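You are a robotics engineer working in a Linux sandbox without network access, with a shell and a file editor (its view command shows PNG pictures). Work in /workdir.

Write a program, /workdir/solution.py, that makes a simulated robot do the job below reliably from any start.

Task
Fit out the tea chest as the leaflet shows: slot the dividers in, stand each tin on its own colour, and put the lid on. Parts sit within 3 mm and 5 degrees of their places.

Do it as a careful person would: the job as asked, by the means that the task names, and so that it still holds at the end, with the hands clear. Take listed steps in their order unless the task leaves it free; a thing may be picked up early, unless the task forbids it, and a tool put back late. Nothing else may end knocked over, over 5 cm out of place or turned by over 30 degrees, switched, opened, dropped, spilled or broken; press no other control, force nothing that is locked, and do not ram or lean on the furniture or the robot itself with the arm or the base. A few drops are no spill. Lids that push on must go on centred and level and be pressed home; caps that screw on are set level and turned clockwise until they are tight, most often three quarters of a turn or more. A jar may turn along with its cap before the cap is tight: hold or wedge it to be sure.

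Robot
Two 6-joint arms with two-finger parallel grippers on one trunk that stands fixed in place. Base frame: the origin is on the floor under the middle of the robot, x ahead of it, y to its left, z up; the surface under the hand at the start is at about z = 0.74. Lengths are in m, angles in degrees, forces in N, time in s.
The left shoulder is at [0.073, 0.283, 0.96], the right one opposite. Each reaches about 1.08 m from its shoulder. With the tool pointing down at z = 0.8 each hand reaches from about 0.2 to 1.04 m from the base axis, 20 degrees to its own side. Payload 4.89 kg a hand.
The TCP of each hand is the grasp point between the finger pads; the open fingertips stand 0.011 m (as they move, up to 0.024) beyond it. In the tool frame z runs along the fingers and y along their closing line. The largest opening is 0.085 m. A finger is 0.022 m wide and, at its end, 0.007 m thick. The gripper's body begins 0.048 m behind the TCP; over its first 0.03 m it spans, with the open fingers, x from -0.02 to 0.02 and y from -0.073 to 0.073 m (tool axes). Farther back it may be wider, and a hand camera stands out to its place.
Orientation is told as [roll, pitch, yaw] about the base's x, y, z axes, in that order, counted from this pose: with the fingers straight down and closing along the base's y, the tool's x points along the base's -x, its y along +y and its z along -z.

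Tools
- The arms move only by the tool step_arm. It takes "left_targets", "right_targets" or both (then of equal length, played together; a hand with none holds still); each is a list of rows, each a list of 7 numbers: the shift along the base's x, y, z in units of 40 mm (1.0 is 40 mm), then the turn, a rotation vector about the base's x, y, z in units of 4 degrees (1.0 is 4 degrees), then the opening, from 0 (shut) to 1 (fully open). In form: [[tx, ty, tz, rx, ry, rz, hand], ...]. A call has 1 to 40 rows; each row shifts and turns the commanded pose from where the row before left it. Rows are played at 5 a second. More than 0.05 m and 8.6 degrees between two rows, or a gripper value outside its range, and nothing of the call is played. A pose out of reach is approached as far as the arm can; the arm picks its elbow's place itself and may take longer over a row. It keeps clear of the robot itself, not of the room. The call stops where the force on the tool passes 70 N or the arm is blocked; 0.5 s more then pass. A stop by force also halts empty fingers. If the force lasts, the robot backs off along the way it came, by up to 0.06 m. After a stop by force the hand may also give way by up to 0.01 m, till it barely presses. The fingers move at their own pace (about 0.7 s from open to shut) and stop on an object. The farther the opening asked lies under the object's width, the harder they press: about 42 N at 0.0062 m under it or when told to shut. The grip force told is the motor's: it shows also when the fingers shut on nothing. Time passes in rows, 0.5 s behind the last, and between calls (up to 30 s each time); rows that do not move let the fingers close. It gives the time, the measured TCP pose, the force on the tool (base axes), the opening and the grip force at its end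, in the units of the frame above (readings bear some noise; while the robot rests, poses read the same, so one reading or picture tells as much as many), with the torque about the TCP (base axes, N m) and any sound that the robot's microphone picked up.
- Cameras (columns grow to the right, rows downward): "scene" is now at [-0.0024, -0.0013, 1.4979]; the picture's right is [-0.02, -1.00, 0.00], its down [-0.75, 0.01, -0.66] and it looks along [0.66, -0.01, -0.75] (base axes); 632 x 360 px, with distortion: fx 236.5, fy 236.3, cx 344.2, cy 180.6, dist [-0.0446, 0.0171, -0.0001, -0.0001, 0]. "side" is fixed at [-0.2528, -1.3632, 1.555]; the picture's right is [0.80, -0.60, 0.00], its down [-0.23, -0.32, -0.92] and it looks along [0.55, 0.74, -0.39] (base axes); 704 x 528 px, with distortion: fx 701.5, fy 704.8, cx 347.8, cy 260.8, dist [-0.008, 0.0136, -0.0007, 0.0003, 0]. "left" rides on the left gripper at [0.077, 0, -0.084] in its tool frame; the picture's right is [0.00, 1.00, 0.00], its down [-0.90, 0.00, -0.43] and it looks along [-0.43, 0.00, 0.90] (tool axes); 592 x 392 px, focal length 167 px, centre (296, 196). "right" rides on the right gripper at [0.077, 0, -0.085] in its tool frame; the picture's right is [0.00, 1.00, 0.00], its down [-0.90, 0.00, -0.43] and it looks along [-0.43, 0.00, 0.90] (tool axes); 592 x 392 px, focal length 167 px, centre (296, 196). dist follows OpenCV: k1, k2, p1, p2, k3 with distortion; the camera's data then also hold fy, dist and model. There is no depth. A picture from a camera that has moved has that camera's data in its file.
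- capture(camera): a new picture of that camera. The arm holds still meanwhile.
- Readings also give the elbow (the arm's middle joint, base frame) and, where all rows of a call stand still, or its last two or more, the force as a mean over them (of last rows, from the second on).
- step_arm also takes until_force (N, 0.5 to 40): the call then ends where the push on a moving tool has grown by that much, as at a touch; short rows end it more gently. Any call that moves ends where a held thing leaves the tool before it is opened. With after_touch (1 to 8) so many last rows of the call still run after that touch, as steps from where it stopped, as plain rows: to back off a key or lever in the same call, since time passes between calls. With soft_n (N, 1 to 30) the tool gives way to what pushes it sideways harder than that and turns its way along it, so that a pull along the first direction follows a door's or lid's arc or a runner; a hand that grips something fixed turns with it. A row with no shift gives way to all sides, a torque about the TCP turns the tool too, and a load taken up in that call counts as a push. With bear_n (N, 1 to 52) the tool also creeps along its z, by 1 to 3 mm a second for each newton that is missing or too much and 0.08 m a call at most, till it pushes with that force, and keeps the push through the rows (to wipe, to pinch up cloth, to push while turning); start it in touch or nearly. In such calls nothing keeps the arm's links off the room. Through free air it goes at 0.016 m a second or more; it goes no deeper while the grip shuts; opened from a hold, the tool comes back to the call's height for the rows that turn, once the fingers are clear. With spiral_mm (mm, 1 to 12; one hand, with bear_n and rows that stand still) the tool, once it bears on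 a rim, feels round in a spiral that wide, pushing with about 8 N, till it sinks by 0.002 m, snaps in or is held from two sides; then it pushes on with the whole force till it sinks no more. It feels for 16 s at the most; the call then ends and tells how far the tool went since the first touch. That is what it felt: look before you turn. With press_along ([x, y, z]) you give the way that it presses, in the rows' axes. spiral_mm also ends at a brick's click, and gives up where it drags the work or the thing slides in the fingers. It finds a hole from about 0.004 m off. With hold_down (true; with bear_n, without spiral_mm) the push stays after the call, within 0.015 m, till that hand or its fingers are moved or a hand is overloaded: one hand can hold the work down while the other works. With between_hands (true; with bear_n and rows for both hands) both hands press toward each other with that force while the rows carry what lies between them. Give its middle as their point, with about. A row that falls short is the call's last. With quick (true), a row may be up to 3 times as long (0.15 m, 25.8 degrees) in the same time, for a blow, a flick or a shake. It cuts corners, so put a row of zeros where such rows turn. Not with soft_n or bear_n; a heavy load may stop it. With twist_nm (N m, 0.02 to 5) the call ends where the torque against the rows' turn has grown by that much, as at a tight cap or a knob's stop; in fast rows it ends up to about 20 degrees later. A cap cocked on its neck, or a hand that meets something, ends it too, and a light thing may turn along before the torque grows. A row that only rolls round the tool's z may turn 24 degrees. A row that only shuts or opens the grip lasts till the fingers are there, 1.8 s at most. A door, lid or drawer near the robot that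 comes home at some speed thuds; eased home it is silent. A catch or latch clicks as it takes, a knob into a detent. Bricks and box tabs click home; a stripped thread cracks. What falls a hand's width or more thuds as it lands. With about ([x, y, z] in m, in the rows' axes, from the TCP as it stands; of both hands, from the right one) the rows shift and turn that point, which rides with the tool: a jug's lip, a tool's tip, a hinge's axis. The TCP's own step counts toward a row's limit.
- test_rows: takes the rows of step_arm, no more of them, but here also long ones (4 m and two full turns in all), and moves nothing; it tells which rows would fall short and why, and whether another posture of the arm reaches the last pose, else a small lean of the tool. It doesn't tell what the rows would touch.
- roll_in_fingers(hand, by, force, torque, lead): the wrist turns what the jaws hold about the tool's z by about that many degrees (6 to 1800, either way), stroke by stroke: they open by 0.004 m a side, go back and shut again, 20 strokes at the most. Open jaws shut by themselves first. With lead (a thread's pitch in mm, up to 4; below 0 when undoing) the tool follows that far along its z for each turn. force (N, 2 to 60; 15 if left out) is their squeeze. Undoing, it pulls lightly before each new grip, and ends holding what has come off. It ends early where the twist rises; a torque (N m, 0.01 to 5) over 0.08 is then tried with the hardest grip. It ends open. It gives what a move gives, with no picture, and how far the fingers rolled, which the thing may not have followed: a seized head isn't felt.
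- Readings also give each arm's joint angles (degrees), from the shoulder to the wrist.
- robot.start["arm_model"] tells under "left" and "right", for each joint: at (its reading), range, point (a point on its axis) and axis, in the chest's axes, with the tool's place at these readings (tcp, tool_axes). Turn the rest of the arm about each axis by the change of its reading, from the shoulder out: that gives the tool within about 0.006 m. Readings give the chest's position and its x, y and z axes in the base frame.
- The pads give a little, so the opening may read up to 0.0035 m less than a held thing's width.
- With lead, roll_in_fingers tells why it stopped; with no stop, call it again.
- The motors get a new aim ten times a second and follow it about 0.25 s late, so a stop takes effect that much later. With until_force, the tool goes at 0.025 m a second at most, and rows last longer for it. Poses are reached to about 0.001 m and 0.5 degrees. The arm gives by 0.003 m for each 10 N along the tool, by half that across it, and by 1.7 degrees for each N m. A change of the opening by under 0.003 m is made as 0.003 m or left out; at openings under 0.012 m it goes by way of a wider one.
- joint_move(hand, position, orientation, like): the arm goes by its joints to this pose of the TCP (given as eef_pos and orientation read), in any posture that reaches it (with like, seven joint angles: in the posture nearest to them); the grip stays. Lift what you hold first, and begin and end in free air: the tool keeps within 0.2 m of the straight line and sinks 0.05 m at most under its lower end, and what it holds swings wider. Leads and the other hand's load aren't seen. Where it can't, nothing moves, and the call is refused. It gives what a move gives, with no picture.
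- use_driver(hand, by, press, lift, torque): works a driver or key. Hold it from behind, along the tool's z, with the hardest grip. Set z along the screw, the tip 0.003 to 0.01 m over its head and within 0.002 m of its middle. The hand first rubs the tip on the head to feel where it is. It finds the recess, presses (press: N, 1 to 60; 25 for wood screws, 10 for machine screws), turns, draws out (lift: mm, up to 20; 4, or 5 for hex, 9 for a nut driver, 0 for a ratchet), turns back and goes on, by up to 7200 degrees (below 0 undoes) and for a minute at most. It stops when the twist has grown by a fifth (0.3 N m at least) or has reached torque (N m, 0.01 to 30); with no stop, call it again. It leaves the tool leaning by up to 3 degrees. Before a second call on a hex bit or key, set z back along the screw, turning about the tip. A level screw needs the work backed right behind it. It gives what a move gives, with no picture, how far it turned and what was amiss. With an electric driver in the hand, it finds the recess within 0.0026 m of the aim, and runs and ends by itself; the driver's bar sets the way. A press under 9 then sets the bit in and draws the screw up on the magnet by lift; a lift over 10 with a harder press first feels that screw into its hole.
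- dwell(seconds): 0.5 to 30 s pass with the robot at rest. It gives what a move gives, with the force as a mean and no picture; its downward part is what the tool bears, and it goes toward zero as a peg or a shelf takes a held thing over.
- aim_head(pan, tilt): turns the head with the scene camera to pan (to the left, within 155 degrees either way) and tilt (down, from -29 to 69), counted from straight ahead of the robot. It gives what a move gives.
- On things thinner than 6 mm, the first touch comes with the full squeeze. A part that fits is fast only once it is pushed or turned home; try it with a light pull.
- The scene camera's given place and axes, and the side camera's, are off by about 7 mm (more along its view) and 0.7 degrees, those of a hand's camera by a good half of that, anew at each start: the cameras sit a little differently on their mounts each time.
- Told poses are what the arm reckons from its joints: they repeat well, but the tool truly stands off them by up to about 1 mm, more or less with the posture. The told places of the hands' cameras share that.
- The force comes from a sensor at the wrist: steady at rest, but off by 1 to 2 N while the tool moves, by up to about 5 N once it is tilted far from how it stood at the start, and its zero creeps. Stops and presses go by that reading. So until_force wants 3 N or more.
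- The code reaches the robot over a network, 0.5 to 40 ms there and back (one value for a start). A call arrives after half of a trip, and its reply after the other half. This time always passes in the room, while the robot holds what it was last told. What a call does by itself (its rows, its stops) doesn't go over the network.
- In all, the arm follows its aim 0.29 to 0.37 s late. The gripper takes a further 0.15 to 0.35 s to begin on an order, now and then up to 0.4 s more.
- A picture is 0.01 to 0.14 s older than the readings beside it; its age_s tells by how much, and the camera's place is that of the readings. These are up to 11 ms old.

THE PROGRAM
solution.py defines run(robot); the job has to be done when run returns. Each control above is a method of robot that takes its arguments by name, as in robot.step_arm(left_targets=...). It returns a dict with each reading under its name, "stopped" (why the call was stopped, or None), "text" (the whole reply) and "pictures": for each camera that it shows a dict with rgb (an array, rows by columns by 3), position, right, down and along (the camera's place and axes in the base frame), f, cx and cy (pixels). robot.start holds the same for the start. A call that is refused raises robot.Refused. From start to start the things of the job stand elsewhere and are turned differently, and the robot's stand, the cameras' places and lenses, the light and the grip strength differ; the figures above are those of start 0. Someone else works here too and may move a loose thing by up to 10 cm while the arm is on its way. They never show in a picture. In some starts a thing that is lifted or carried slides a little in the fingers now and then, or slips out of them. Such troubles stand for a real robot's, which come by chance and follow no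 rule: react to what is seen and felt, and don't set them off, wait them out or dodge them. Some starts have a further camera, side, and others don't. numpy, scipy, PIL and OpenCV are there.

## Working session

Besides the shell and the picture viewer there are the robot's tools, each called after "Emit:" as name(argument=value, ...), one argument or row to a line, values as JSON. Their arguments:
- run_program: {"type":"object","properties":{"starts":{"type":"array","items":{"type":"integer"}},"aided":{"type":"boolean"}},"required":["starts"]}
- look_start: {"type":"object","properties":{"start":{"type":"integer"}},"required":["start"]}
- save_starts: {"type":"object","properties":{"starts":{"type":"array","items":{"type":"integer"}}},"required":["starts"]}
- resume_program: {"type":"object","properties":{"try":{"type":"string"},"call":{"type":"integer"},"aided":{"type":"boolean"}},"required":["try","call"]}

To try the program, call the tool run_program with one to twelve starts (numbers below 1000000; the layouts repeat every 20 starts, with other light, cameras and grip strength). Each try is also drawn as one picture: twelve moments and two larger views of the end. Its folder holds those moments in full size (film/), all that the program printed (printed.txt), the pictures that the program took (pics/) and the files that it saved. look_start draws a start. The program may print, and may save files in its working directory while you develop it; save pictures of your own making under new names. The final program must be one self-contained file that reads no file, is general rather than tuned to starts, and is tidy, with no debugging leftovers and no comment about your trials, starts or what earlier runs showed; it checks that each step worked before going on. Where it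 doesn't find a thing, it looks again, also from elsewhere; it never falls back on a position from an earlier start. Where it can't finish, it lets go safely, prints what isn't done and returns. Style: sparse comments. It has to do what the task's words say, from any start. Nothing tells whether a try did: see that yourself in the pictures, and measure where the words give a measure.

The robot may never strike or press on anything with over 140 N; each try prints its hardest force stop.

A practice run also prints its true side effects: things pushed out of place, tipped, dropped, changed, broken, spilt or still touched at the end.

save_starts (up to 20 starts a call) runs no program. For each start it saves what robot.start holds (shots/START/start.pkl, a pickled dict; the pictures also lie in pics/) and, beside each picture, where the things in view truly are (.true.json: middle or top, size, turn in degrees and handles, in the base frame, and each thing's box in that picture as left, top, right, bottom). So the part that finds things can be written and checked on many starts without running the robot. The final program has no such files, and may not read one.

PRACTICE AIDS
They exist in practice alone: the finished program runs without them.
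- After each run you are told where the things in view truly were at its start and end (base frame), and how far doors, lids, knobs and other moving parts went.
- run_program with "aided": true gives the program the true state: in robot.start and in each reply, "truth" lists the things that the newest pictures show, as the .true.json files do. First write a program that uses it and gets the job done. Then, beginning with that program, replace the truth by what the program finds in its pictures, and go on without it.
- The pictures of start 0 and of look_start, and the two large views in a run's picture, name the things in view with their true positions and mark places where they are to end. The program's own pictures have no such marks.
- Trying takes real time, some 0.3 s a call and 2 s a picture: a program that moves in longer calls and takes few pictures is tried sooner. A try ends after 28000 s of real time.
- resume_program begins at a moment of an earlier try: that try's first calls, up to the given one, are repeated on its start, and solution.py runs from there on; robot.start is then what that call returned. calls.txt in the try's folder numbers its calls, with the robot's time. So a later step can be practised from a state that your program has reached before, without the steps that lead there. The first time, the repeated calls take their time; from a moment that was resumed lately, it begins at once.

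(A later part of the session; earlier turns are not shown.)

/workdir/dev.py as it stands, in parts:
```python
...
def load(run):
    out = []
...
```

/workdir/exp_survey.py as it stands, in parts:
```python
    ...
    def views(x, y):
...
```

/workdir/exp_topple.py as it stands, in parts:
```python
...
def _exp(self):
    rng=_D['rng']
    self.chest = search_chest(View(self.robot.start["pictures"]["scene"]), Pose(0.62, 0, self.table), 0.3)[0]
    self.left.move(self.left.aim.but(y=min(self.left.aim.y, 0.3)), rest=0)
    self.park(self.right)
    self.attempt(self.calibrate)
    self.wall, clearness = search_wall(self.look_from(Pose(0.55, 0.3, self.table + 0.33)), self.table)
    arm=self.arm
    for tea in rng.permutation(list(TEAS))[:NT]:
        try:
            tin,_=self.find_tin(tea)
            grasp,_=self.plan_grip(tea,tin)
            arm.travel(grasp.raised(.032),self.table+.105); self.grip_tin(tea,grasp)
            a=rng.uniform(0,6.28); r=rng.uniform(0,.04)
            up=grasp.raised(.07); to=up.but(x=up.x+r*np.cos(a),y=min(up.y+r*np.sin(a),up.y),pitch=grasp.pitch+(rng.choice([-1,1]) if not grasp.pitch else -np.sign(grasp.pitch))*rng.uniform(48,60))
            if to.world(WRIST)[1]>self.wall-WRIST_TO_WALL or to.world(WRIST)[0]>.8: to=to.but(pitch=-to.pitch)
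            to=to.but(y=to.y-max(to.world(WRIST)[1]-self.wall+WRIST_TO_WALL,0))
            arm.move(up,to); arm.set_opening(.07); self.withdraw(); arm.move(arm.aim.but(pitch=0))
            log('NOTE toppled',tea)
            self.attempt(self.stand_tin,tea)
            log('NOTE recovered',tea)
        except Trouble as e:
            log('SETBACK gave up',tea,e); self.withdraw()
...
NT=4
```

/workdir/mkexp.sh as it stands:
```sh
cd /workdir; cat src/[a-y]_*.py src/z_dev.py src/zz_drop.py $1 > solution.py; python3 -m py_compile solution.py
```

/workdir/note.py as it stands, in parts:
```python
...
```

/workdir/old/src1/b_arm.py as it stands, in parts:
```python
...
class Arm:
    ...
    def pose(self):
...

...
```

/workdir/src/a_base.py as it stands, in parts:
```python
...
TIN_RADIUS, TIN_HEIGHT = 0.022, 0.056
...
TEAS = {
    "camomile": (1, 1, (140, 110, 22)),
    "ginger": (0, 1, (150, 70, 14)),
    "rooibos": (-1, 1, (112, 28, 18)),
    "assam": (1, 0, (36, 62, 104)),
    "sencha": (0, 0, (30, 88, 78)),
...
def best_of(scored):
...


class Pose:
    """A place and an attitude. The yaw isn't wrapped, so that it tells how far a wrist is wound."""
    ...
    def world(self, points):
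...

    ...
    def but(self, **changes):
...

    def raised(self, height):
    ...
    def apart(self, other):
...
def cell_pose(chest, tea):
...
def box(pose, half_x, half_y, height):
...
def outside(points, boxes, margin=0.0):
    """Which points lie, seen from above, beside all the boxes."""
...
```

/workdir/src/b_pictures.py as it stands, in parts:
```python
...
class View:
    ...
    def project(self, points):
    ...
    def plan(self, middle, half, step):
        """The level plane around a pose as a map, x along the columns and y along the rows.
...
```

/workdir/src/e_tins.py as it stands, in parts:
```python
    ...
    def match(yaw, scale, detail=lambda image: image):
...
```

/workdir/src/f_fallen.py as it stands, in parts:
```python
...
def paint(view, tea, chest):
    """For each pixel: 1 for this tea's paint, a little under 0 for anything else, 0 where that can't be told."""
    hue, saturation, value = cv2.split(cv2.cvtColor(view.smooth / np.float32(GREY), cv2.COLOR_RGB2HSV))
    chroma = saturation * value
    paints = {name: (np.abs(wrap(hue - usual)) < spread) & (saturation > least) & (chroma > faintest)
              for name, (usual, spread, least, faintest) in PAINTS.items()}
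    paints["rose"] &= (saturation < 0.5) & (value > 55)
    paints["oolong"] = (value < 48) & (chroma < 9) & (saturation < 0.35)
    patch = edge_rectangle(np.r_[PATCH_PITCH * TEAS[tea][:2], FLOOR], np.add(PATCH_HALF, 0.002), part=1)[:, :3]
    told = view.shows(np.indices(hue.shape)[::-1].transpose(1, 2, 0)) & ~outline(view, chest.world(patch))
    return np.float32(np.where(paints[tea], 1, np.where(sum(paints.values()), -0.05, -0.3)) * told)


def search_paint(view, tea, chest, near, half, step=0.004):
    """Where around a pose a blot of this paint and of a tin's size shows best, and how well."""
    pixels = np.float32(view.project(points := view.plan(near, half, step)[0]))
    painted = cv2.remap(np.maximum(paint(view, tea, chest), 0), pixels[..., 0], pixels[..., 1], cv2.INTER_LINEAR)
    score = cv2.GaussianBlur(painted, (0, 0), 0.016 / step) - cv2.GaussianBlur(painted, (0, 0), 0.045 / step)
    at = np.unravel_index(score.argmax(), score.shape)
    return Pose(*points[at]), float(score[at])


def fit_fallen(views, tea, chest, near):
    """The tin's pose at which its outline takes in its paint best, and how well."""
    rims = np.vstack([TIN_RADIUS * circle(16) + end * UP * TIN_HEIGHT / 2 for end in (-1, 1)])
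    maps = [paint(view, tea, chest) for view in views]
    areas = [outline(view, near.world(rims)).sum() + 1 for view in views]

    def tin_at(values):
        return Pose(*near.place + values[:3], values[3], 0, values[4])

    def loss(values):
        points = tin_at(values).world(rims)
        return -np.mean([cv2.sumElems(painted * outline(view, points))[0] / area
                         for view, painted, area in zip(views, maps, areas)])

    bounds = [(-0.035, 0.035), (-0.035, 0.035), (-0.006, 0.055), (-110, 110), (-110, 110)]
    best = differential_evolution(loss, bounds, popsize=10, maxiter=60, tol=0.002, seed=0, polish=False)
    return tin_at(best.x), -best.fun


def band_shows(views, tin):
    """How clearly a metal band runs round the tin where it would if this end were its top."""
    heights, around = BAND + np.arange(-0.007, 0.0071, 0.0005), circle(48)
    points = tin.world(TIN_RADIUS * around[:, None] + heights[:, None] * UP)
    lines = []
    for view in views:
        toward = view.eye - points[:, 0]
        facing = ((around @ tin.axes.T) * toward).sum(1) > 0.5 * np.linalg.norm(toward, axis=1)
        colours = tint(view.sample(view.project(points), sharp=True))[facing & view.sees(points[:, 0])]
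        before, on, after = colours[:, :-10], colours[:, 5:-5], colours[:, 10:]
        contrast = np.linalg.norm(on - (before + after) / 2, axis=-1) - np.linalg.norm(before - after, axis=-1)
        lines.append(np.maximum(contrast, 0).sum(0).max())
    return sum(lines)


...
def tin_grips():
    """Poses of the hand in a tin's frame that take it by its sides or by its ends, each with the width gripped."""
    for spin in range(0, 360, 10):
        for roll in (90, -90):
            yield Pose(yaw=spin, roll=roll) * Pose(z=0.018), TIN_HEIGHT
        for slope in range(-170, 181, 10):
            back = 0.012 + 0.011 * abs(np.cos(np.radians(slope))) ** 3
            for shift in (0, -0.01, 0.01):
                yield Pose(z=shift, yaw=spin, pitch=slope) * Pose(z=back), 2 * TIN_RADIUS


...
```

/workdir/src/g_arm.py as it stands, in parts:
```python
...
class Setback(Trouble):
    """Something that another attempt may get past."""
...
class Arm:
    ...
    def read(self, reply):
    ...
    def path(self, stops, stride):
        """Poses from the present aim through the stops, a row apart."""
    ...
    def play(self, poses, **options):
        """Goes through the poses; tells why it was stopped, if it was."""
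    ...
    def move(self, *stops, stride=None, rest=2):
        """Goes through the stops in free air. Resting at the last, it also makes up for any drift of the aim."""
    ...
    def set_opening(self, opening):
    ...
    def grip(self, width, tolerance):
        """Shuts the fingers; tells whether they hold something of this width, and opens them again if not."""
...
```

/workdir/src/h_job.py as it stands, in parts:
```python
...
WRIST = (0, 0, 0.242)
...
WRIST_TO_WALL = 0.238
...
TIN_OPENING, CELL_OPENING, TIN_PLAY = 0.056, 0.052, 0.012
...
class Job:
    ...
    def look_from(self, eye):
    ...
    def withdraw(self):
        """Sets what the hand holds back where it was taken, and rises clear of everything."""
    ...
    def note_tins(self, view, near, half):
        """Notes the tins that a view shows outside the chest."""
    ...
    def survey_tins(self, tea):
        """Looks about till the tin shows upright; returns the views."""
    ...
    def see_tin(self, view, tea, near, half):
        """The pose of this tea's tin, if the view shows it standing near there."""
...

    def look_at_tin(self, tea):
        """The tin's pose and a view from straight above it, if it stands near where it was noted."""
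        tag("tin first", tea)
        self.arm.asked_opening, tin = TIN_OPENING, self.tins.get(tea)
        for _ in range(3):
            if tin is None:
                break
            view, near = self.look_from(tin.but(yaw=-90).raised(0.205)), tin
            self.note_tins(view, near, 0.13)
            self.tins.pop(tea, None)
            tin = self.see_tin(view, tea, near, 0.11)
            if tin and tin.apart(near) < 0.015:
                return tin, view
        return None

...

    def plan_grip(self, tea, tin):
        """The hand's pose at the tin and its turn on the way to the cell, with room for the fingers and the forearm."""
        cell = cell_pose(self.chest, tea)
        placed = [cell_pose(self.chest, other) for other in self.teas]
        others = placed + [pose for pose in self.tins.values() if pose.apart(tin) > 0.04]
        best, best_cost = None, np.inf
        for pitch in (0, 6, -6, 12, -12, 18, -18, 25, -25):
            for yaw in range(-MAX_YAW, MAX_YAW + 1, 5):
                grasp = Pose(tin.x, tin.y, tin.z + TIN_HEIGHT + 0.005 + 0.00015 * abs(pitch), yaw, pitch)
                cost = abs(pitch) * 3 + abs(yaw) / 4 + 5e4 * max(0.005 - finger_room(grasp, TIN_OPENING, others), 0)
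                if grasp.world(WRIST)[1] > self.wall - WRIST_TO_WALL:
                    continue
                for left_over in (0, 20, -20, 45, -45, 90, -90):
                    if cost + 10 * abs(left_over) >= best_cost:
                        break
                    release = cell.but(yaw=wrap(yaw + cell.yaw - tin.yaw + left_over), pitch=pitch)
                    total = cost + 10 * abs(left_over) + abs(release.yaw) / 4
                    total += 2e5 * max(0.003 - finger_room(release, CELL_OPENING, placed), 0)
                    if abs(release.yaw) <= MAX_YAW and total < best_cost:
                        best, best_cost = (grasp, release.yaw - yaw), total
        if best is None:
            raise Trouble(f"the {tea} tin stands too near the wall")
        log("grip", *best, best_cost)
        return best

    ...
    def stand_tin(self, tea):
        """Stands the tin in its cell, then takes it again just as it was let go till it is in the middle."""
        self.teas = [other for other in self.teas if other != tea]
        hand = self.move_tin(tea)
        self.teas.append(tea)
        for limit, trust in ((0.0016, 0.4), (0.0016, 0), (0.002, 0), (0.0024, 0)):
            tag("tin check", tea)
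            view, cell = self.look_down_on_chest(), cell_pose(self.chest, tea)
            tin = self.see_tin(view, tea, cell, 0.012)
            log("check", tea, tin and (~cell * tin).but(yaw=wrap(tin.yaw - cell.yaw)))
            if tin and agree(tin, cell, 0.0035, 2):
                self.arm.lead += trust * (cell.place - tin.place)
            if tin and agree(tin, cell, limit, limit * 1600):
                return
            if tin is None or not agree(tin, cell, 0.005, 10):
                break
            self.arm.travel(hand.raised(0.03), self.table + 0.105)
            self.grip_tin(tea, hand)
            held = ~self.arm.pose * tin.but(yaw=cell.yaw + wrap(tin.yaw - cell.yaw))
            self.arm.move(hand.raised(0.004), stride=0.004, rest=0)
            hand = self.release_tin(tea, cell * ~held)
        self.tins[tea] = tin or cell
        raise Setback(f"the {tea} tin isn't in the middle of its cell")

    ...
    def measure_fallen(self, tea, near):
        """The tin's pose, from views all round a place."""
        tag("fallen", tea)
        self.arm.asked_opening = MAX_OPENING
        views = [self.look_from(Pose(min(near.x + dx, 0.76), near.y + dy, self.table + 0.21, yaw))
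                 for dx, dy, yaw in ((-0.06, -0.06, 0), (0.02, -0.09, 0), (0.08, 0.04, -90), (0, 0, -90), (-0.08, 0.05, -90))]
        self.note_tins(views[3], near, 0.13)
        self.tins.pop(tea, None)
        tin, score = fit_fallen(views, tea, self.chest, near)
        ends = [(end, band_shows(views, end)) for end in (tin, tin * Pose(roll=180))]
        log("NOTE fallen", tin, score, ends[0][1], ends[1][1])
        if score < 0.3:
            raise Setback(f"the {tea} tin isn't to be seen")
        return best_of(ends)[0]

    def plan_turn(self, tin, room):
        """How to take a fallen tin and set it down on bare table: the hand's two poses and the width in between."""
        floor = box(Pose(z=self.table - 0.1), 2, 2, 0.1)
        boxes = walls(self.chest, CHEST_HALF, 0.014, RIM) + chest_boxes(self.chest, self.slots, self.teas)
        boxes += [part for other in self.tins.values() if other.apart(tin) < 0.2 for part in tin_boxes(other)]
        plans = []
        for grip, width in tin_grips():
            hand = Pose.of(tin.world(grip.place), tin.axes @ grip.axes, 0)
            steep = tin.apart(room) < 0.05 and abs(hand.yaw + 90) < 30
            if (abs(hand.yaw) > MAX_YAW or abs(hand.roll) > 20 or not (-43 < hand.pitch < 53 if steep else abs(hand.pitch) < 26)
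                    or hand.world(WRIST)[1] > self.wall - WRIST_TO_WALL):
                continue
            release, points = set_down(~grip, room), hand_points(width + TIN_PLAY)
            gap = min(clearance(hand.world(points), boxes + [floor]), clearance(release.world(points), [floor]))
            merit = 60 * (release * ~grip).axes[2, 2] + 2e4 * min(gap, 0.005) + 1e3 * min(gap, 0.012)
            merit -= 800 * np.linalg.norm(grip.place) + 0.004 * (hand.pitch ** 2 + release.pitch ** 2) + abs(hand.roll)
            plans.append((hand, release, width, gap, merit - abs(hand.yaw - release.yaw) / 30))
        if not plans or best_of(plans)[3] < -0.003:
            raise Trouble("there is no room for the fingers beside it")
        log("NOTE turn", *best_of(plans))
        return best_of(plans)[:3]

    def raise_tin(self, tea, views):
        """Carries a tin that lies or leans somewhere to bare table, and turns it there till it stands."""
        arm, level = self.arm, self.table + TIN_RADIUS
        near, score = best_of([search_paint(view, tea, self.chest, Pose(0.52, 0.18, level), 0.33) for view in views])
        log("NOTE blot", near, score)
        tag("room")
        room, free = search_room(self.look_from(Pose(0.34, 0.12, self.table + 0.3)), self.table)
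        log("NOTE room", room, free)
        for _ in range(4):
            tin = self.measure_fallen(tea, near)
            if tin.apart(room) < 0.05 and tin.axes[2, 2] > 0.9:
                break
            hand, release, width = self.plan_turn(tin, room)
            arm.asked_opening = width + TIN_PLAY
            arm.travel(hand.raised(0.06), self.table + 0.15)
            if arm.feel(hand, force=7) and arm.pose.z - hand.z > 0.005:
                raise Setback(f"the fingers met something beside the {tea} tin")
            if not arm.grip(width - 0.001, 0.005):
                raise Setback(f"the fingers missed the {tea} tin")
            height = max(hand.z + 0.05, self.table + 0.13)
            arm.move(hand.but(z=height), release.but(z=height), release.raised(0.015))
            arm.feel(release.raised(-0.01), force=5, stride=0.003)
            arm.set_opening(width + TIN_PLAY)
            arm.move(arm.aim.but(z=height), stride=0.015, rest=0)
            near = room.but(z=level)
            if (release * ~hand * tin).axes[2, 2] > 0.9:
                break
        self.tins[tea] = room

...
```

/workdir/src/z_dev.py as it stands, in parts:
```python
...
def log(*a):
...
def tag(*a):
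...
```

```bash
cd /workdir; python3 - <<'E'
p='src/f_fallen.py'; s=open(p).read()
s=s.replace('(value < 48) & (chroma < 9) & (saturation < 0.35)','(value < 34) & (chroma < 8)')
a=s.index('def search_paint'); b=s.index('def fit_fallen')
s=s[:a]+'''def search_paint(views, tea, chest, near, step=0.004):
    """Where a blot of this paint and of a tin's size shows best, on the level of a pose and the nearer to it the better."""
    points = views[0].plan(Pose(0.52, 0.2, near.z), 0.36, step)[0]
    maps = np.array([cv2.remap(paint(view, tea, chest), np.float32(view.project(points)), None, cv2.INTER_NEAREST)
                     for view in views])
    painted = (maps > 0).sum(0) / ((maps != 0).sum(0) + 0.3)
    score = cv2.GaussianBlur(painted, (0, 0), 0.016 / step) - cv2.GaussianBlur(painted, (0, 0), 0.045 / step)
    score *= (points[..., 0] < 0.82) / (1 + (np.linalg.norm(points - near.place, axis=-1) / 0.2) ** 2)
    return Pose(*points[np.unravel_index(score.argmax(), score.shape)])


'''+s[b:]
s=s.replace('''            for shift in (0, -0.01, 0.01):
                yield Pose(z=shift, yaw=spin, pitch=slope) * Pose(z=back), 2 * TIN_RADIUS''','''            for shift in np.linspace(-1, 1, 5) * (0.011 + 0.008 * abs(np.sin(np.radians(slope)))):
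                yield Pose(z=shift, yaw=spin, pitch=slope) * Pose(z=back), 2 * TIN_RADIUS''')
s=s.replace("> 0.5 * np.linalg.norm(toward, axis=1)","> 0.3 * np.linalg.norm(toward, axis=1)")
open(p,'w').write(s)
E
cat > t30.py <<'E'
from dev import *
import itertools
rng=np.random.default_rng(0)
for run in sorted(glob.glob('runs/0[12][0689]_*')):
    if run<'runs/016': continue
    vs=load(run); ch=None
    for k,g in itertools.groupby(vs,lambda v:v.info['tag'][0]):
        g=list(g)
        if k!='tin survey' or len(g)<4: continue
        g=g[:4]; T={t['name']:t for v in g for t in v.info['truth'] or []}
        c=T['tea chest']; c=Pose(*c['centre'][:2],.74,c['yaw']); out=[]
        for tea in TEAS:
            t=T.get(tea+' tin')
            if not t: continue
            a=rng.uniform(0,7); near=Pose(t['centre'][0]+.12*np.cos(a),t['centre'][1]+.12*np.sin(a),.762)
            d=search_paint(g,tea,c,near).apart(Pose(*t['centre']))
            out.append('%s%s:%.0f'%(tea[:3],'*' if t['tilt']>20 else '' if outside(np.array(t['centre']),[box(c,.1,.1,.1)]) else '(c)',d*1000))
        print(run[5:],g[0].info['n'],*out)
E
time python3 t30.py
```

```text
016_start33 342 cam(c):44 gin(c):35 roo(c):35 ass(c):36 sen(c):33 min(c):33 ool(c):91 ros(c):33 ber:4
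018_start38 274 cam(c):41 gin(c):39 roo(c):35 ass(c):41 sen(c):35 min*:10 ool:13 ros:17 ber:1
019_start0 164 cam:20 gin(c):36 roo(c):30 ass:22 sen*:8 min:10 ool(c):199 ros:18 ber:4
020_start1 30 cam*:12 gin:13 roo:6 ass:12 sen:11 min:7 ool:5 ros:14 ber:2
020_start1 63 cam*:12 gin:17 roo*:9 ass:16 sen:11 min:3 ool:8 ros:18 ber:2
020_start1 110 cam*:9 gin:17 roo*:8 ass:17 sen:15 min:8 ool:8 ros:14 ber:4
020_start1 190 cam*:14 gin:21 roo(c):34 ass:17 sen:11 min:7 ool*:5 ros:18 ber:4
020_start1 215 cam*:14 gin:17 roo(c):38 ass:21 sen:15 min:3 ool*:4 ros:14 ber:4
020_start1 232 cam*:14 gin:17 roo(c):34 ass:16 sen:11 min:7 ool*:6 ros:13 ber:4
020_start1 259 cam*:14 gin:17 roo(c):34 ass:16 sen:12 min:8 ool*:4 ros:18 ber:4
020_start1 284 cam*:11 gin:21 roo(c):36 ass:17 sen:15 min:7 ool*:6 ros:20 ber:4
020_start2 33 cam:11 gin:3 roo:8 ass:21 sen:24 min:5 ool:5 ros:19 ber:2
real	0m53.470s
user	0m45.486s
sys	0m2.794s
```

```bash
cd /workdir; python3 - <<'E'
p='src/f_fallen.py'; s=open(p).read()
s=s.replace("bounds = [(-0.035, 0.035), (-0.035, 0.035),","bounds = [(-0.05, 0.05), (-0.05, 0.05),").replace("popsize=10, maxiter=60","popsize=14, maxiter=80")
open(p,'w').write(s)
p='src/h_job.py'; s=open(p).read()
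a=s.index('    def look_at_tin'); b=s.index('    def plan_grip')
s=s[:a]+'''    def look_at_tin(self, tea, tin):
        """The tin's pose and a view from straight above it, if it stands near this pose."""
        tag("tin first", tea)
        self.arm.asked_opening = TIN_OPENING
        for _ in range(3):
            if tin is None:
                break
            view, near = self.look_from(tin.but(yaw=-90).raised(0.205)), tin
            self.note_tins(view, near, 0.13)
            tin = self.see_tin(view, tea, near, 0.11)
            if tin and tin.apart(near) < 0.015:
                self.tins[tea] = tin
                return tin, view
        return None

    def find_tin(self, tea):
        """Looks where the tin was seen last, then all about, then for its paint alone, in case it has fallen."""
        found = self.look_at_tin(tea, self.tins.get(tea))
        if found:
            return found
        last = self.tins.pop(tea, Pose(0.62, self.chest.y + 0.25))
        views = self.survey_tins(tea)
        found = self.look_at_tin(tea, self.tins.get(tea))
        if found:
            return found
        blot = search_paint(views, tea, self.chest, last.but(z=self.table + TIN_RADIUS))
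        log("NOTE blot", blot)
        found = self.look_at_tin(tea, blot.but(z=self.table + 0.003)) or self.look_at_tin(tea, self.raise_tin(tea, blot))
        if found:
            return found
        raise Setback(f"the {tea} tin isn't to be seen standing")

'''+s[b:]
s=s.replace("others = placed + [pose for pose in self.tins.values() if pose.apart(tin) > 0.04]","others = placed + self.tins_beside(tin)")
s=s.replace('''    def plan_grip(self, tea, tin):''','''    def tins_beside(self, tin):
        return [other for tea, other in self.tins.items() if tea not in self.teas and 0.038 < other.apart(tin) < 0.2]

    def plan_grip(self, tea, tin):''')
s=s.replace("for other in self.tins.values() if other.apart(tin) < 0.2 for part","for other in self.tins_beside(tin) for part")
s=s.replace('''        self.note_tins(views[3], near, 0.13)
        self.tins.pop(tea, None)
        tin, score = fit_fallen(views, tea, self.chest, near)
''','''        self.note_tins(views[3], near, 0.13)
        tin, score = fit_fallen(views, tea, self.chest, near)
''')
s=s.replace('''        if score < 0.3:
            raise Setback(f"the {tea} tin isn't to be seen")
        return best_of(ends)[0]''','''        if score < 0.25 or abs(tin.axes[2, 2]) < 0.5 and best_of(ends)[1] < 5:
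            raise Setback(f"the {tea} tin isn't to be seen")
        self.tins[tea] = Pose(tin.x, tin.y, self.table + 0.003)
        return best_of(ends)[0]''')
a=s.index('    def raise_tin'); b=s.index('        tag("room")')
s=s[:a]+'''    def raise_tin(self, tea, near):
        """Carries a tin that lies or leans to bare table and turns it there till it stands; returns that place."""
        arm = self.arm
'''+s[b:]
s=s.replace('''            near = room.but(z=level)
            if (release * ~hand * tin).axes[2, 2] > 0.9:
                break
        self.tins[tea] = room''','''            near = room.raised(TIN_RADIUS)
            if (release * ~hand * tin).axes[2, 2] > 0.9:
                break
        return room''')
s=s.replace('''            if not arm.grip(width - 0.001, 0.005):
                raise Setback(f"the fingers missed the {tea} tin")
''','''            if not arm.grip(width - 0.001, 0.005):
                raise Setback(f"the fingers missed the {tea} tin")
            self.tins[tea] = room
''')
s=s.replace('''        self.teas.append(tea)
        for limit''','''        self.teas.append(tea)
        self.tins[tea] = cell_pose(self.chest, tea)
        for limit''')
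open(p,'w').write(s)
E
grep -n "self.tins" src/h_job.py; sed -n '/def raise_tin/,/the lid/p' src/h_job.py
```

```text
37:        self.names, self.tins = {}, {}
290:                if tea not in self.teas and match > (0.65 if tea in self.tins else 0.45):
291:                    self.tins[tea] = tin
301:            if tea in self.tins:
327:                self.tins[tea] = tin
333:        found = self.look_at_tin(tea, self.tins.get(tea))
336:        last = self.tins.pop(tea, Pose(0.62, self.chest.y + 0.25))
338:        found = self.look_at_tin(tea, self.tins.get(tea))
349:        return [other for tea, other in self.tins.items() if tea not in self.teas and 0.038 < other.apart(tin) < 0.2]
355:        others = placed + self.tins_beside(tin)
407:                self.tins[tea] = again
429:        self.tins[tea] = cell_pose(self.chest, tea)
446:        self.tins[tea] = tin or cell
457:                self.tins[tea] = tin or cell
475:        self.tins[tea] = Pose(tin.x, tin.y, self.table + 0.003)
482:        boxes += [part for other in self.tins_beside(tin) for part in tin_boxes(other)]
517:            self.tins[tea] = room
    def raise_tin(self, tea, near):
        """Carries a tin that lies or leans to bare table and turns it there till it stands; returns that place."""
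        arm = self.arm
        tag("room")
        room, free = search_room(self.look_from(Pose(0.34, 0.12, self.table + 0.3)), self.table)
        log("NOTE room", room, free)
        for _ in range(4):
            tin = self.measure_fallen(tea, near)
            if tin.apart(room) < 0.05 and tin.axes[2, 2] > 0.9:
                break
            hand, release, width = self.plan_turn(tin, room)
            arm.asked_opening = width + TIN_PLAY
            arm.travel(hand.raised(0.06), self.table + 0.15)
            if arm.feel(hand, force=7) and arm.pose.z - hand.z > 0.005:
                raise Setback(f"the fingers met something beside the {tea} tin")
            if not arm.grip(width - 0.001, 0.005):
                raise Setback(f"the fingers missed the {tea} tin")
            self.tins[tea] = room
            height = max(hand.z + 0.05, self.table + 0.13)
            arm.move(hand.but(z=height), release.but(z=height), release.raised(0.015))
            arm.feel(release.raised(-0.01), force=5, stride=0.003)
            arm.set_opening(width + TIN_PLAY)
            arm.move(arm.aim.but(z=height), stride=0.015, rest=0)
            near = room.raised(TIN_RADIUS)
            if (release * ~hand * tin).axes[2, 2] > 0.9:
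                break
        return room

    # ------------------------------------------------------------ the lid
```

```bash
cd /workdir; python3 - <<'E'
s=open('exp_topple.py').read()
s=s.replace("arm.move(up,to); arm.set_opening(.07); self.withdraw(); arm.move(arm.aim.but(pitch=0))","""arm.move(up,to); arm.asked_opening=.07; arm.load=None
            d=Pose(yaw=to.yaw).axes[:,0]*np.sign(to.pitch-grasp.pitch)*.06; d[1]=min(d[1],max(self.wall-WRIST_TO_WALL-to.world(WRIST)[1],0))
            arm.play(arm.path([to.but(x=to.x+d[0],y=to.y+d[1],pitch=to.pitch+12*np.sign(to.pitch-grasp.pitch))],.02)); self.withdraw(); arm.move(arm.aim.but(pitch=0))""")
s=s.replace("rng.permutation(list(TEAS))[:NT]","['oolong']+[str(t) for t in rng.permutation([t for t in TEAS if t!='oolong'])[:NT]]").replace('NT=4','NT=3')
open('exp_topple.py','w').write(s)
E
sh mkexp.sh exp_topple.py
```

```text
(no output)
```

Emit:
run_program(
  starts=[3,5,6,7],
  aided=true,
)

```text
start 3: the program ran to its end; ended at 454 s after 210 calls; force stops 0; side effects: none; picture: runs/021_start3/film.png
truly, at the start (base frame, m): tea chest middle [0.633, -0.01, 0.761], turned -91.0 degrees; long divider middle [0.624, -0.173, 0.76], turned -5.0 degrees; short divider middle [0.619, -0.229, 0.76], turned -5.0 degrees; long divider middle [0.621, -0.201, 0.76], turned -5.0 degrees; short divider middle [0.616, -0.257, 0.76], turned -5.0 degrees; rooibos tin middle [0.659, 0.177, 0.772], turned -96.0 degrees; ginger tin middle [0.576, 0.331, 0.772], turned -113.0 degrees; camomile tin middle [0.735, 0.257, 0.772], turned -62.0 degrees; mint tin middle [0.565, 0.24, 0.772], turned 108.0 degrees; sencha tin middle [0.727, 0.164, 0.772], turned 17.0 degrees; assam tin middle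 [0.654, 0.333, 0.772], turned -62.0 degrees; berry tin middle [0.509, 0.143, 0.768], turned 55.0 degrees; rose tin middle [0.732, 0.335, 0.772], turned -79.0 degrees; oolong tin middle [0.657, 0.255, 0.772], turned -113.0 degrees; glazed lid middle [0.606, -0.377, 0.776], turned -95.0 degrees; black tray middle [0.611, -0.318, 0.747], turned -95.0 degrees
truly, at the end (base frame, m): tea chest middle [0.692, -0.008, 0.761], turned -93.0 degrees; long divider middle [0.624, -0.173, 0.76], turned -5.0 degrees; short divider middle [0.619, -0.229, 0.76], turned -5.0 degrees; long divider middle [0.621, -0.201, 0.76], turned -5.0 degrees; short divider middle [0.616, -0.257, 0.76], turned -5.0 degrees; rooibos tin middle [0.659, 0.177, 0.772], turned -96.0 degrees; ginger tin middle [0.576, 0.331, 0.772], turned -113.0 degrees; camomile tin middle [0.747, -0.073, 0.776], turned -93.0 degrees; mint tin middle [0.56, 0.236, 0.772], turned 103.0 degrees; sencha tin middle [0.727, 0.164, 0.772], turned 17.0 degrees; assam tin middle [0.689, -0.071, 0.776], turned -93.0 degrees; berry tin middle [0.509, 0.143, 0.768], turned 55.0 degrees; rose tin middle [0.633, -0.006, 0.776], turned -94.0 degrees; oolong tin middle [0.63, -0.067, 0.776], turned -93.0 degrees; glazed lid middle [0.606, -0.377, 0.776], turned -95.0 degrees; leaflet middle [0.92, 0.094, 0.873], turned -89.0 degrees
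END calls 210 cpu 85

start 5: the program ran to its end; ended at 456 s after 217 calls; force stops 0; side effects: none; picture: runs/021_start5/film.png
truly, at the start (base frame, m): tea chest middle [0.621, 0.028, 0.761], turned -77.0 degrees; long divider middle [0.69, -0.177, 0.76], turned -6.0 degrees; short divider middle [0.685, -0.233, 0.76], turned -6.0 degrees; long divider middle [0.688, -0.205, 0.76], turned -6.0 degrees; short divider middle [0.682, -0.261, 0.76], turned -6.0 degrees; rooibos tin middle [0.509, 0.238, 0.768], turned -103.0 degrees; ginger tin middle [0.579, 0.387, 0.772], turned -115.0 degrees; camomile tin middle [0.735, 0.309, 0.772], turned -64.0 degrees; mint tin middle [0.623, 0.23, 0.772], turned -119.0 degrees; sencha tin middle [0.734, 0.231, 0.772], turned -115.0 degrees; assam tin middle [0.657, 0.387, 0.772], turned -64.0 degrees; berry tin middle [0.579, 0.309, 0.772], turned -98.0 degrees; rose tin middle [0.735, 0.387, 0.772], turned -81.0 degrees; oolong tin middle [0.657, 0.309, 0.772], turned -115.0 degrees; glazed lid middle [0.67, -0.381, 0.776], turned -96.0 degrees; black tray middle [0.676, -0.321, 0.747], turned -96.0 degrees
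truly, at the end (base frame, m): tea chest middle [0.621, 0.028, 0.761], turned -77.0 degrees; long divider middle [0.69, -0.177, 0.76], turned -6.0 degrees; short divider middle [0.685, -0.233, 0.76], turned -6.0 degrees; long divider middle [0.688, -0.205, 0.76], turned -6.0 degrees; short divider middle [0.682, -0.261, 0.76], turned -6.0 degrees; rooibos tin middle [0.499, 0.129, 0.761], turned 103.0 degrees; ginger tin middle [0.579, 0.387, 0.772], turned -115.0 degrees; camomile tin middle [0.735, 0.309, 0.772], turned -64.0 degrees; mint tin middle [0.623, 0.23, 0.772], turned -119.0 degrees; sencha tin middle [0.621, 0.027, 0.776], turned -76.0 degrees; assam tin middle [0.657, 0.387, 0.772], turned -64.0 degrees; berry tin middle [0.673, 0.287, 0.772], turned -97.0 degrees; rose tin middle [0.735, 0.387, 0.772], turned -81.0 degrees; oolong tin middle [0.58, -0.045, 0.776], turned -77.0 degrees; glazed lid middle [0.67, -0.381, 0.776], turned -96.0 degrees; cream tray middle [0.657, 0.309, 0.747], turned -90.0 degrees
END calls 217 cpu 87

start 6: the program ran to its end; ended at 316 s after 164 calls; force stops 0; side effects: none; picture: runs/021_start6/film.png
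truly, at the start (base frame, m): tea chest middle [0.636, -0.001, 0.761], turned -84.0 degrees; long divider middle [0.661, -0.172, 0.76], turned 2.0 degrees; short divider middle [0.662, -0.228, 0.76], turned 2.0 degrees; long divider middle [0.662, -0.2, 0.76], turned 2.0 degrees; short divider middle [0.663, -0.256, 0.76], turned 2.0 degrees; rooibos tin middle [0.618, 0.224, 0.772], turned -91.0 degrees; ginger tin middle [0.52, 0.368, 0.772], turned -108.0 degrees; camomile tin middle [0.685, 0.311, 0.772], turned -57.0 degrees; mint tin middle [0.54, 0.214, 0.772], turned -74.0 degrees; sencha tin middle [0.688, 0.211, 0.772], turned -42.0 degrees; assam tin middle [0.598, 0.378, 0.772], turned -57.0 degrees; berry tin middle [0.53, 0.291, 0.772], turned -91.0 degrees; rose tin middle [0.675, 0.388, 0.772], turned -74.0 degrees; oolong tin middle [0.608, 0.301, 0.772], turned -108.0 degrees; glazed lid middle [0.667, -0.377, 0.776], turned -88.0 degrees; cream tray middle [0.608, 0.301, 0.747], turned -83.0 degrees
truly, at the end (base frame, m): tea chest middle [0.636, -0.001, 0.761], turned -84.0 degrees; long divider middle [0.661, -0.172, 0.76], turned 2.0 degrees; short divider middle [0.662, -0.228, 0.76], turned 2.0 degrees; long divider middle [0.662, -0.2, 0.76], turned 2.0 degrees; short divider middle [0.663, -0.256, 0.76], turned 2.0 degrees; rooibos tin middle [0.597, 0.27, 0.766], turned 49.0 degrees; ginger tin middle [0.52, 0.368, 0.772], turned -108.0 degrees; camomile tin middle [0.685, 0.311, 0.772], turned -57.0 degrees; mint tin middle [0.535, 0.215, 0.772], turned -62.0 degrees; sencha tin middle [0.688, 0.211, 0.772], turned -42.0 degrees; assam tin middle [0.643, -0.062, 0.776], turned -84.0 degrees; berry tin middle [0.53, 0.291, 0.772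], turned -91.0 degrees; rose tin middle [0.675, 0.388, 0.772], turned -74.0 degrees; oolong tin middle [0.586, -0.067, 0.776], turned -85.0 degrees; glazed lid middle [0.667, -0.377, 0.776], turned -88.0 degrees; cream tray middle [0.608, 0.301, 0.747], turned -83.0 degrees
END calls 164 cpu 54

start 7: the program ran to its end; ended at 702 s after 299 calls; force stops 0; side effects: none; picture: runs/021_start7/film.png
truly, at the start (base frame, m): tea chest middle [0.685, 0.091, 0.761], turned -89.0 degrees; long divider middle [0.715, -0.072, 0.76], turned -2.0 degrees; short divider middle [0.714, -0.128, 0.76], turned -2.0 degrees; long divider middle [0.714, -0.1, 0.76], turned -2.0 degrees; short divider middle [0.713, -0.156, 0.76], turned -2.0 degrees; rooibos tin middle [0.732, 0.281, 0.772], turned -94.0 degrees; ginger tin middle [0.643, 0.43, 0.772], turned -111.0 degrees; camomile tin middle [0.804, 0.364, 0.772], turned -60.0 degrees; mint tin middle [0.655, 0.275, 0.772], turned -77.0 degrees; sencha tin middle [0.81, 0.287, 0.772], turned -111.0 degrees; assam tin middle [0.721, 0.436, 0.772], turned -60.0 degrees; berry tin middle [0.649, 0.353, 0.772], turned -94.0 degrees; rose tin middle [0.799, 0.442, 0.772], turned -77.0 degrees; oolong tin middle [0.727, 0.358, 0.772], turned -111.0 degrees; glazed lid middle [0.709, -0.277, 0.776], turned -92.0 degrees; cream tray middle [0.727, 0.358, 0.747], turned -86.0 degrees
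truly, at the end (base frame, m): tea chest middle [0.685, 0.091, 0.761], turned -89.0 degrees; long divider middle [0.715, -0.072, 0.76], turned -2.0 degrees; short divider middle [0.714, -0.128, 0.76], turned -2.0 degrees; long divider middle [0.714, -0.1, 0.76], turned -2.0 degrees; short divider middle [0.713, -0.156, 0.76], turned -2.0 degrees; rooibos tin middle [0.743, 0.156, 0.776], turned -89.0 degrees; ginger tin middle [0.626, 0.414, 0.766], turned -12.0 degrees; camomile tin middle [0.804, 0.364, 0.772], turned -60.0 degrees; mint tin middle [0.655, 0.275, 0.772], turned -77.0 degrees; sencha tin middle [0.861, 0.163, 0.762], turned -36.0 degrees; assam tin middle [0.721, 0.436, 0.772], turned -58.0 degrees; berry tin middle [0.648, 0.352, 0.772], turned -91.0 degrees; rose tin middle [0.799, 0.442, 0.772], turned -77.0 degrees; oolong tin middle [0.629, 0.028, 0.776], turned -89.0 degrees; glazed lid middle [0.709, -0.277, 0.776], turned -92.0 degrees; leaflet middle [0.987, 0.066, 0.873], turned -89.0 degrees
END calls 299 cpu 227
```

```bash
cd /workdir; python3 note.py runs/021_* | cut -c1-200
```

```text
== runs/021_start3
[14 29s] SETBACK the views of the chest don't agree 
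[40 82s] toppled oolong 
[61 120s] recovered oolong 
[74 150s] toppled assam 
[95 192s] recovered assam 
[106 216s] toppled rose 
[117 246s] blot <632.0 268.0 762.5 | 0.0 0.0 0.0> 
[132 277s] fallen <608.0 255.2 765.9 | -67.0 0.0 88.6> 0.5354 0.8716 8.4755   TRUE [0.607, 0.256, 0.766], -67.0, 90
[132 277s] turn <606.4 254.5 777.8 | 23.0 -8.6 -0.0> <380.0 122.1 774.4 | -90.0 -10.0 0.0> 0.044 0.006 91.8893 
[151 328s] fallen <381.0 118.8 759.3 | 0.5 0.0 88.4> 0.4295 6.9352 1.2068   TRUE [0.38, 0.12, 0.762], 180.0, 88
[151 328s] turn <381.0 114.1 770.4 | -89.5 48.4 -0.0> <380.0 130.9 773.4 | -90.0 -40.0 0.0> 0.044 0.0085 143.1029 
[177 390s] recovered rose 
[191 418s] toppled camomile 
[210 454s] recovered camomile 
== runs/021_start5
[29 64s] toppled oolong 
[41 93s] blot <668.0 208.0 762.5 | 0.0 0.0 0.0> 
[55 115s] fallen <657.1 197.8 767.7 | -27.2 0.0 76.1> 0.7344 10.8783 1.041   TRUE [0.656, 0.199, 0.773], -89.0, 71
[55 115s] turn <659.1 201.7 785.2 | -27.2 0.0 -13.9> <380.0 120.0 780.5 | 0.0 0.0 0.0> 0.056 0.0113 82.1468 
[72 157s] fallen <381.6 119.4 756.7 | -2.7 0.0 92.1> 0.3938 10.9569 1.2399   TRUE [0.379, 0.12, 0.762], -2.0, 90
[72 157s] turn <381.4 114.1 767.4 | -92.7 52.1 0.0> <380.0 130.9 773.4 | -90.0 -40.0 0.0> 0.044 0.006 139.1145 
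[115 242s] recovered oolong 
[126 264s] SETBACK gave up rooibos the left arm fell short of its aim 
[137 286s] toppled sencha 
[145 304s] blot <712.0 220.0 762.5 | 0.0 0.0 0.0> 
[162 328s] fallen <704.5 225.3 765.2 | 50.8 0.0 87.7> 1.0215 1.3819 35.2784   TRUE [0.703, 0.228, 0.766], -128.0, 90
[162 328s] turn <704.1 225.6 777.2 | -39.2 -2.3 -0.0> <380.0 120.0 774.5 | -90.0 0.0 0.0> 0.044 0.0114 100.103 
[180 372s] fallen <384.2 119.9 760.8 | -1.2 0.0 90.9> 0.9913 1.228 37.479   TRUE [0.383, 0.121, 0.762], 179.0, 90
[180 372s] turn <384.2 120.7 772.2 | -91.2 -39.1 -0.0> <380.0 108.6 769.5 | -90.0 50.0 0.0> 0.044 0.0079 142.5349 
[208 436s] recovered sencha 
[216 454s] SETBACK gave up berry the fingers missed the berry tin 
== runs/021_start6
[28 60s] toppled oolong 
[62 119s] recovered oolong 
[74 145s] toppled assam 
[112 210s] recovered assam 
[124 235s] toppled rooibos 
[135 259s] blot <584.0 244.0 761.9 | 0.0 0.0 0.0> 
[152 286s] fallen <574.7 243.8 763.1 | 49.2 0.0 92.9> 0.8625 1.7616 44.2489   TRUE [0.574, 0.244, 0.765], -130.0, 90
[152 286s] SETBACK gave up rooibos there is no room for the fingers beside it 
   162 l 14r [0.5359, 0.2126, 0.8734] [0.3, -11.0, 10.0] w 0.0196 1.9 F [1.0, -0.6, -0.5] [0.1, 0.14, 0.02] stopped in row 7 (left hand): the held thing left the tool; the commanded pose is now the me
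[162 314s] SETBACK gave up mint a part slipped out of the left hand 
== runs/021_start7
[27 61s] toppled oolong 
[48 101s] recovered oolong 
[59 126s] toppled ginger 
[72 156s] blot <628.0 436.0 762.6 | 0.0 0.0 0.0> 
[87 183s] fallen <626.9 414.0 762.5 | -12.8 0.0 92.4> 0.0644 2.5278 37.8253   TRUE [0.626, 0.414, 0.766], -12.0, 90
[87 183s] SETBACK the ginger tin isn't to be seen 
[96 216s] blot <628.0 432.0 762.6 | 0.0 0.0 0.0> 
[112 244s] fallen <626.7 413.8 762.4 | -12.8 0.0 92.9> 0.1191 2.2869 41.6419   TRUE [0.626, 0.414, 0.766], -12.0, 90
[112 244s] SETBACK the ginger tin isn't to be seen 
[122 277s] blot <624.0 400.0 762.6 | 0.0 0.0 0.0> 
[139 307s] fallen <626.5 414.5 761.4 | -11.8 0.0 -86.2> 0.0184 38.8055 2.9927   TRUE [0.626, 0.414, 0.766], -12.0, 90
[139 307s] SETBACK the ginger tin isn't to be seen 
[148 344s] blot <624.0 404.0 762.6 | 0.0 0.0 0.0> 
[167 374s] fallen <626.6 414.1 762.0 | -13.3 0.0 -87.7> 0.0544 43.4554 2.7803   TRUE [0.626, 0.414, 0.766], -12.0, 90
[167 374s] SETBACK the ginger tin isn't to be seen 
[177 410s] blot <620.0 400.0 762.6 | 0.0 0.0 0.0> 
[193 436s] fallen <627.0 413.9 761.9 | -12.7 0.0 92.9> 0.0337 2.6215 41.478   TRUE [0.626, 0.414, 0.766], -12.0, 90
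[193 436s] SETBACK the ginger tin isn't to be seen 
[194 452s] SETBACK gave up ginger the ginger tin isn't to be seen 
[206 476s] toppled sencha 
[216 499s] blot <160.0 -160.0 762.6 | 0.0 0.0 0.0> 
[217 506s] SETBACK the left arm fell short of its aim 
[228 532s] blot <160.0 -160.0 762.6 | 0.0 0.0 0.0> 
[229 539s] SETBACK the left arm fell short of its aim 
[240 565s] blot <160.0 -160.0 762.6 | 0.0 0.0 0.0> 
[241 571s] SETBACK the left arm fell short of its aim 
[253 598s] blot <160.0 -160.0 762.6 | 0.0 0.0 0.0> 
[254 605s] SETBACK the left arm fell short of its aim 
[265 631s] blot <160.0 -160.0 762.6 | 0.0 0.0 0.0> 
[266 638s] SETBACK the left arm fell short of its aim 
[267 639s] SETBACK gave up sencha the left arm fell short of its aim 
[278 665s] toppled rooibos 
[299 702s] recovered rooibos 
```

```bash
cd /workdir; python3 - <<'E'
import glob,re
n=0
for run in sorted(glob.glob('runs/0*')):
    if run[5:8] in('017',) or run<'runs/009': continue
    try: L=open(run+'/log.txt').read().split('\n')
    except: continue
    n+=run<'runs/019'
    for i,l in enumerate(L):
        if 'left the tool' in l:
            held=[x for x in L[max(0,i-12):i] if 'HELD (' in x]
            m=re.search(r"'(.*?)'",held[-1]) if held else None
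            tr=[x.strip()[6:] for x in L[i+1:i+14] if 'TRUTH' in x and m and m.group(1) in x]
            g=re.match(r'\s+(\d+) (\w) (\d+)r (\[.*?\])',l)
            print(run[5:],g.group(1),g.group(3)+'r',g.group(4),re.search(r'in row \d+',l).group(0),m and m.group(1),tr[-1:] )
print(n)
E
python3 -c "
import json,glob
for t in json.load(open(glob.glob('shots/0/pics/*scene.true.json')[0] if glob.glob('shots/0/pics/*scene.true.json') else glob.glob('shots/0/**/*scene*true.json',recursive=True)[0])):
    print(t) if 'leaf' in str(t) else 0
" 2>&1 | cut -c1-300
```

```text
012_start1 188 13r [0.6305, 0.2724, 0.8857] in row 5 rooibos tin ['rooibos tin ([0.624, 0.282, 0.772], -104.0, 0)']Traceback (most recent call last):
  File "<stdin>", line 14, in <module>
AttributeError: 'NoneType' object has no attribute 'group'
```

```bash
cd /workdir; python3 - <<'E'
import glob,re
n=0
for run in sorted(glob.glob('runs/0*')):
    if run[5:8] in('017',) or run<'runs/009': continue
    try: L=open(run+'/log.txt').read().split('\n')
    except: continue
    n+=run<'runs/019'
    for i,l in enumerate(L):
        g=re.match(r'\s+(\d+) (\w) (\d+)r (\[.*?\])',l)
        if g and 'left the tool' in l:
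            held=[x for x in L[max(0,i-12):i] if 'HELD (' in x]
            m=re.search(r"'(.*?)'",held[-1]) if held else None
            tr=[x.strip()[6:] for x in L[i+1:i+14] if 'TRUTH' in x and m and m.group(1) in x]
            r=re.search(r'in row \d+',l)
            print(run[5:],g.group(1),g.group(3)+'r',g.group(4),r and r.group(0),m and m.group(1),tr[-1:] )
print(n)
E
python3 -c "
from dev import *
vs=load('runs/021_start7'); print([t for t in vs[0].info['truth'] if 'leaf' in t['name']])"
```

```text
012_start1 188 13r [0.6305, 0.2724, 0.8857] in row 5 rooibos tin ['rooibos tin ([0.624, 0.282, 0.772], -104.0, 0)']
013_start8 56 4r [0.5744, -0.1253, 0.8068] in row 1 long divider []
014_start14 278 27r [0.5523, 0.2567, 0.8865] in row 5 mint tin []
015_start17 348 2r [0.6231, 0.0066, 0.905] in row 2 glazed lid []
015_start20 370 2r [0.6138, -0.0142, 0.9114] in row 2 glazed lid []
015_start20 395 14r [0.614, -0.0928, 0.8921] in row 6 glazed lid ['glazed lid ([0.616, -0.037, 0.82], -171.0, 10)']
015_start21 38 19r [0.6968, -0.0906, 0.8605] in row 6 long divider ['long divider ([0.684, -0.142, 0.77], -9.0, 0)']
016_start24 59 16r [0.5444, -0.1628, 0.8621] in row 4 long divider []
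016_start24 173 30r [0.7237, 0.2352, 0.8865] in row 8 camomile tin ['camomile tin ([0.755, 0.247, 0.772], -103.0, 0)']
016_start24 435 3r [0.5416, -0.0003, 0.8924] in row 3 glazed lid ['glazed lid ([0.542, -0.001, 0.806], -93.0, 0)']
016_start26 38 17r [0.6646, -0.1908, 0.8604] in row 4 long divider []
016_start27 307 15r [0.6459, 0.319, 0.8844] in row 6 berry tin ['berry tin ([0.684, 0.398, 0.766], -38.0, 89)']
016_start28 336 2r [0.6449, 0.0328, 0.9057] in row 2 glazed lid []
016_start30 377 3r [0.7181, -0.2837, 0.8319] in row 3 glazed lid []
016_start30 400 2r [0.6542, 0.1054, 0.9107] in row 2 glazed lid []
018_start37 115 17r [0.6751, -0.2594, 0.8129] in row 2 short divider []
018_start37 262 22r [0.7354, 0.2089, 0.8781] in row 6 sencha tin ['sencha tin ([0.735, 0.212, 0.772], -124.0, 0)']
018_start38 267 28r [0.5761, 0.1534, 0.8817] in row 7 mint tin ['mint tin ([0.548, 0.202, 0.769], 15.0, 83)']
019_start0 125 34r [0.5895, 0.342, 0.8655] in row 5 ginger tin ['ginger tin ([0.588, 0.346, 0.772], -114.0, 0)']
020_start1 104 27r [0.3792, 0.1308, 0.8552] in row 21 rooibos tin ['rooibos tin ([0.381, 0.171, 0.762], -3.0, 90)']
020_start1 331 31r [0.6004, 0.4422, 0.8715] in row 5 ginger tin []
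020_start2 142 33r [0.6573, 0.3093, 0.8807] in row 9 ginger tin ['ginger tin ([0.66, 0.336, 0.772], -122.0, 0)']
020_start2 157 32r [0.6569, 0.3016, 0.8803] in row 8 ginger tin ['ginger tin ([0.666, 0.333, 0.772], -127.0, 0)']
021_start6 162 14r [0.5359, 0.2126, 0.8734] in row 7 mint tin ['mint tin ([0.536, 0.216, 0.772], -62.0, 1)']
52
[{'name': 'leaflet', 'centre': [0.987, 0.066, 0.873], 'size': [0.42, 0.193, 0.265], 'yaw': -89.0, 'tilt': 0, 'foot_top_z': [0.74, 1.005]}]
```

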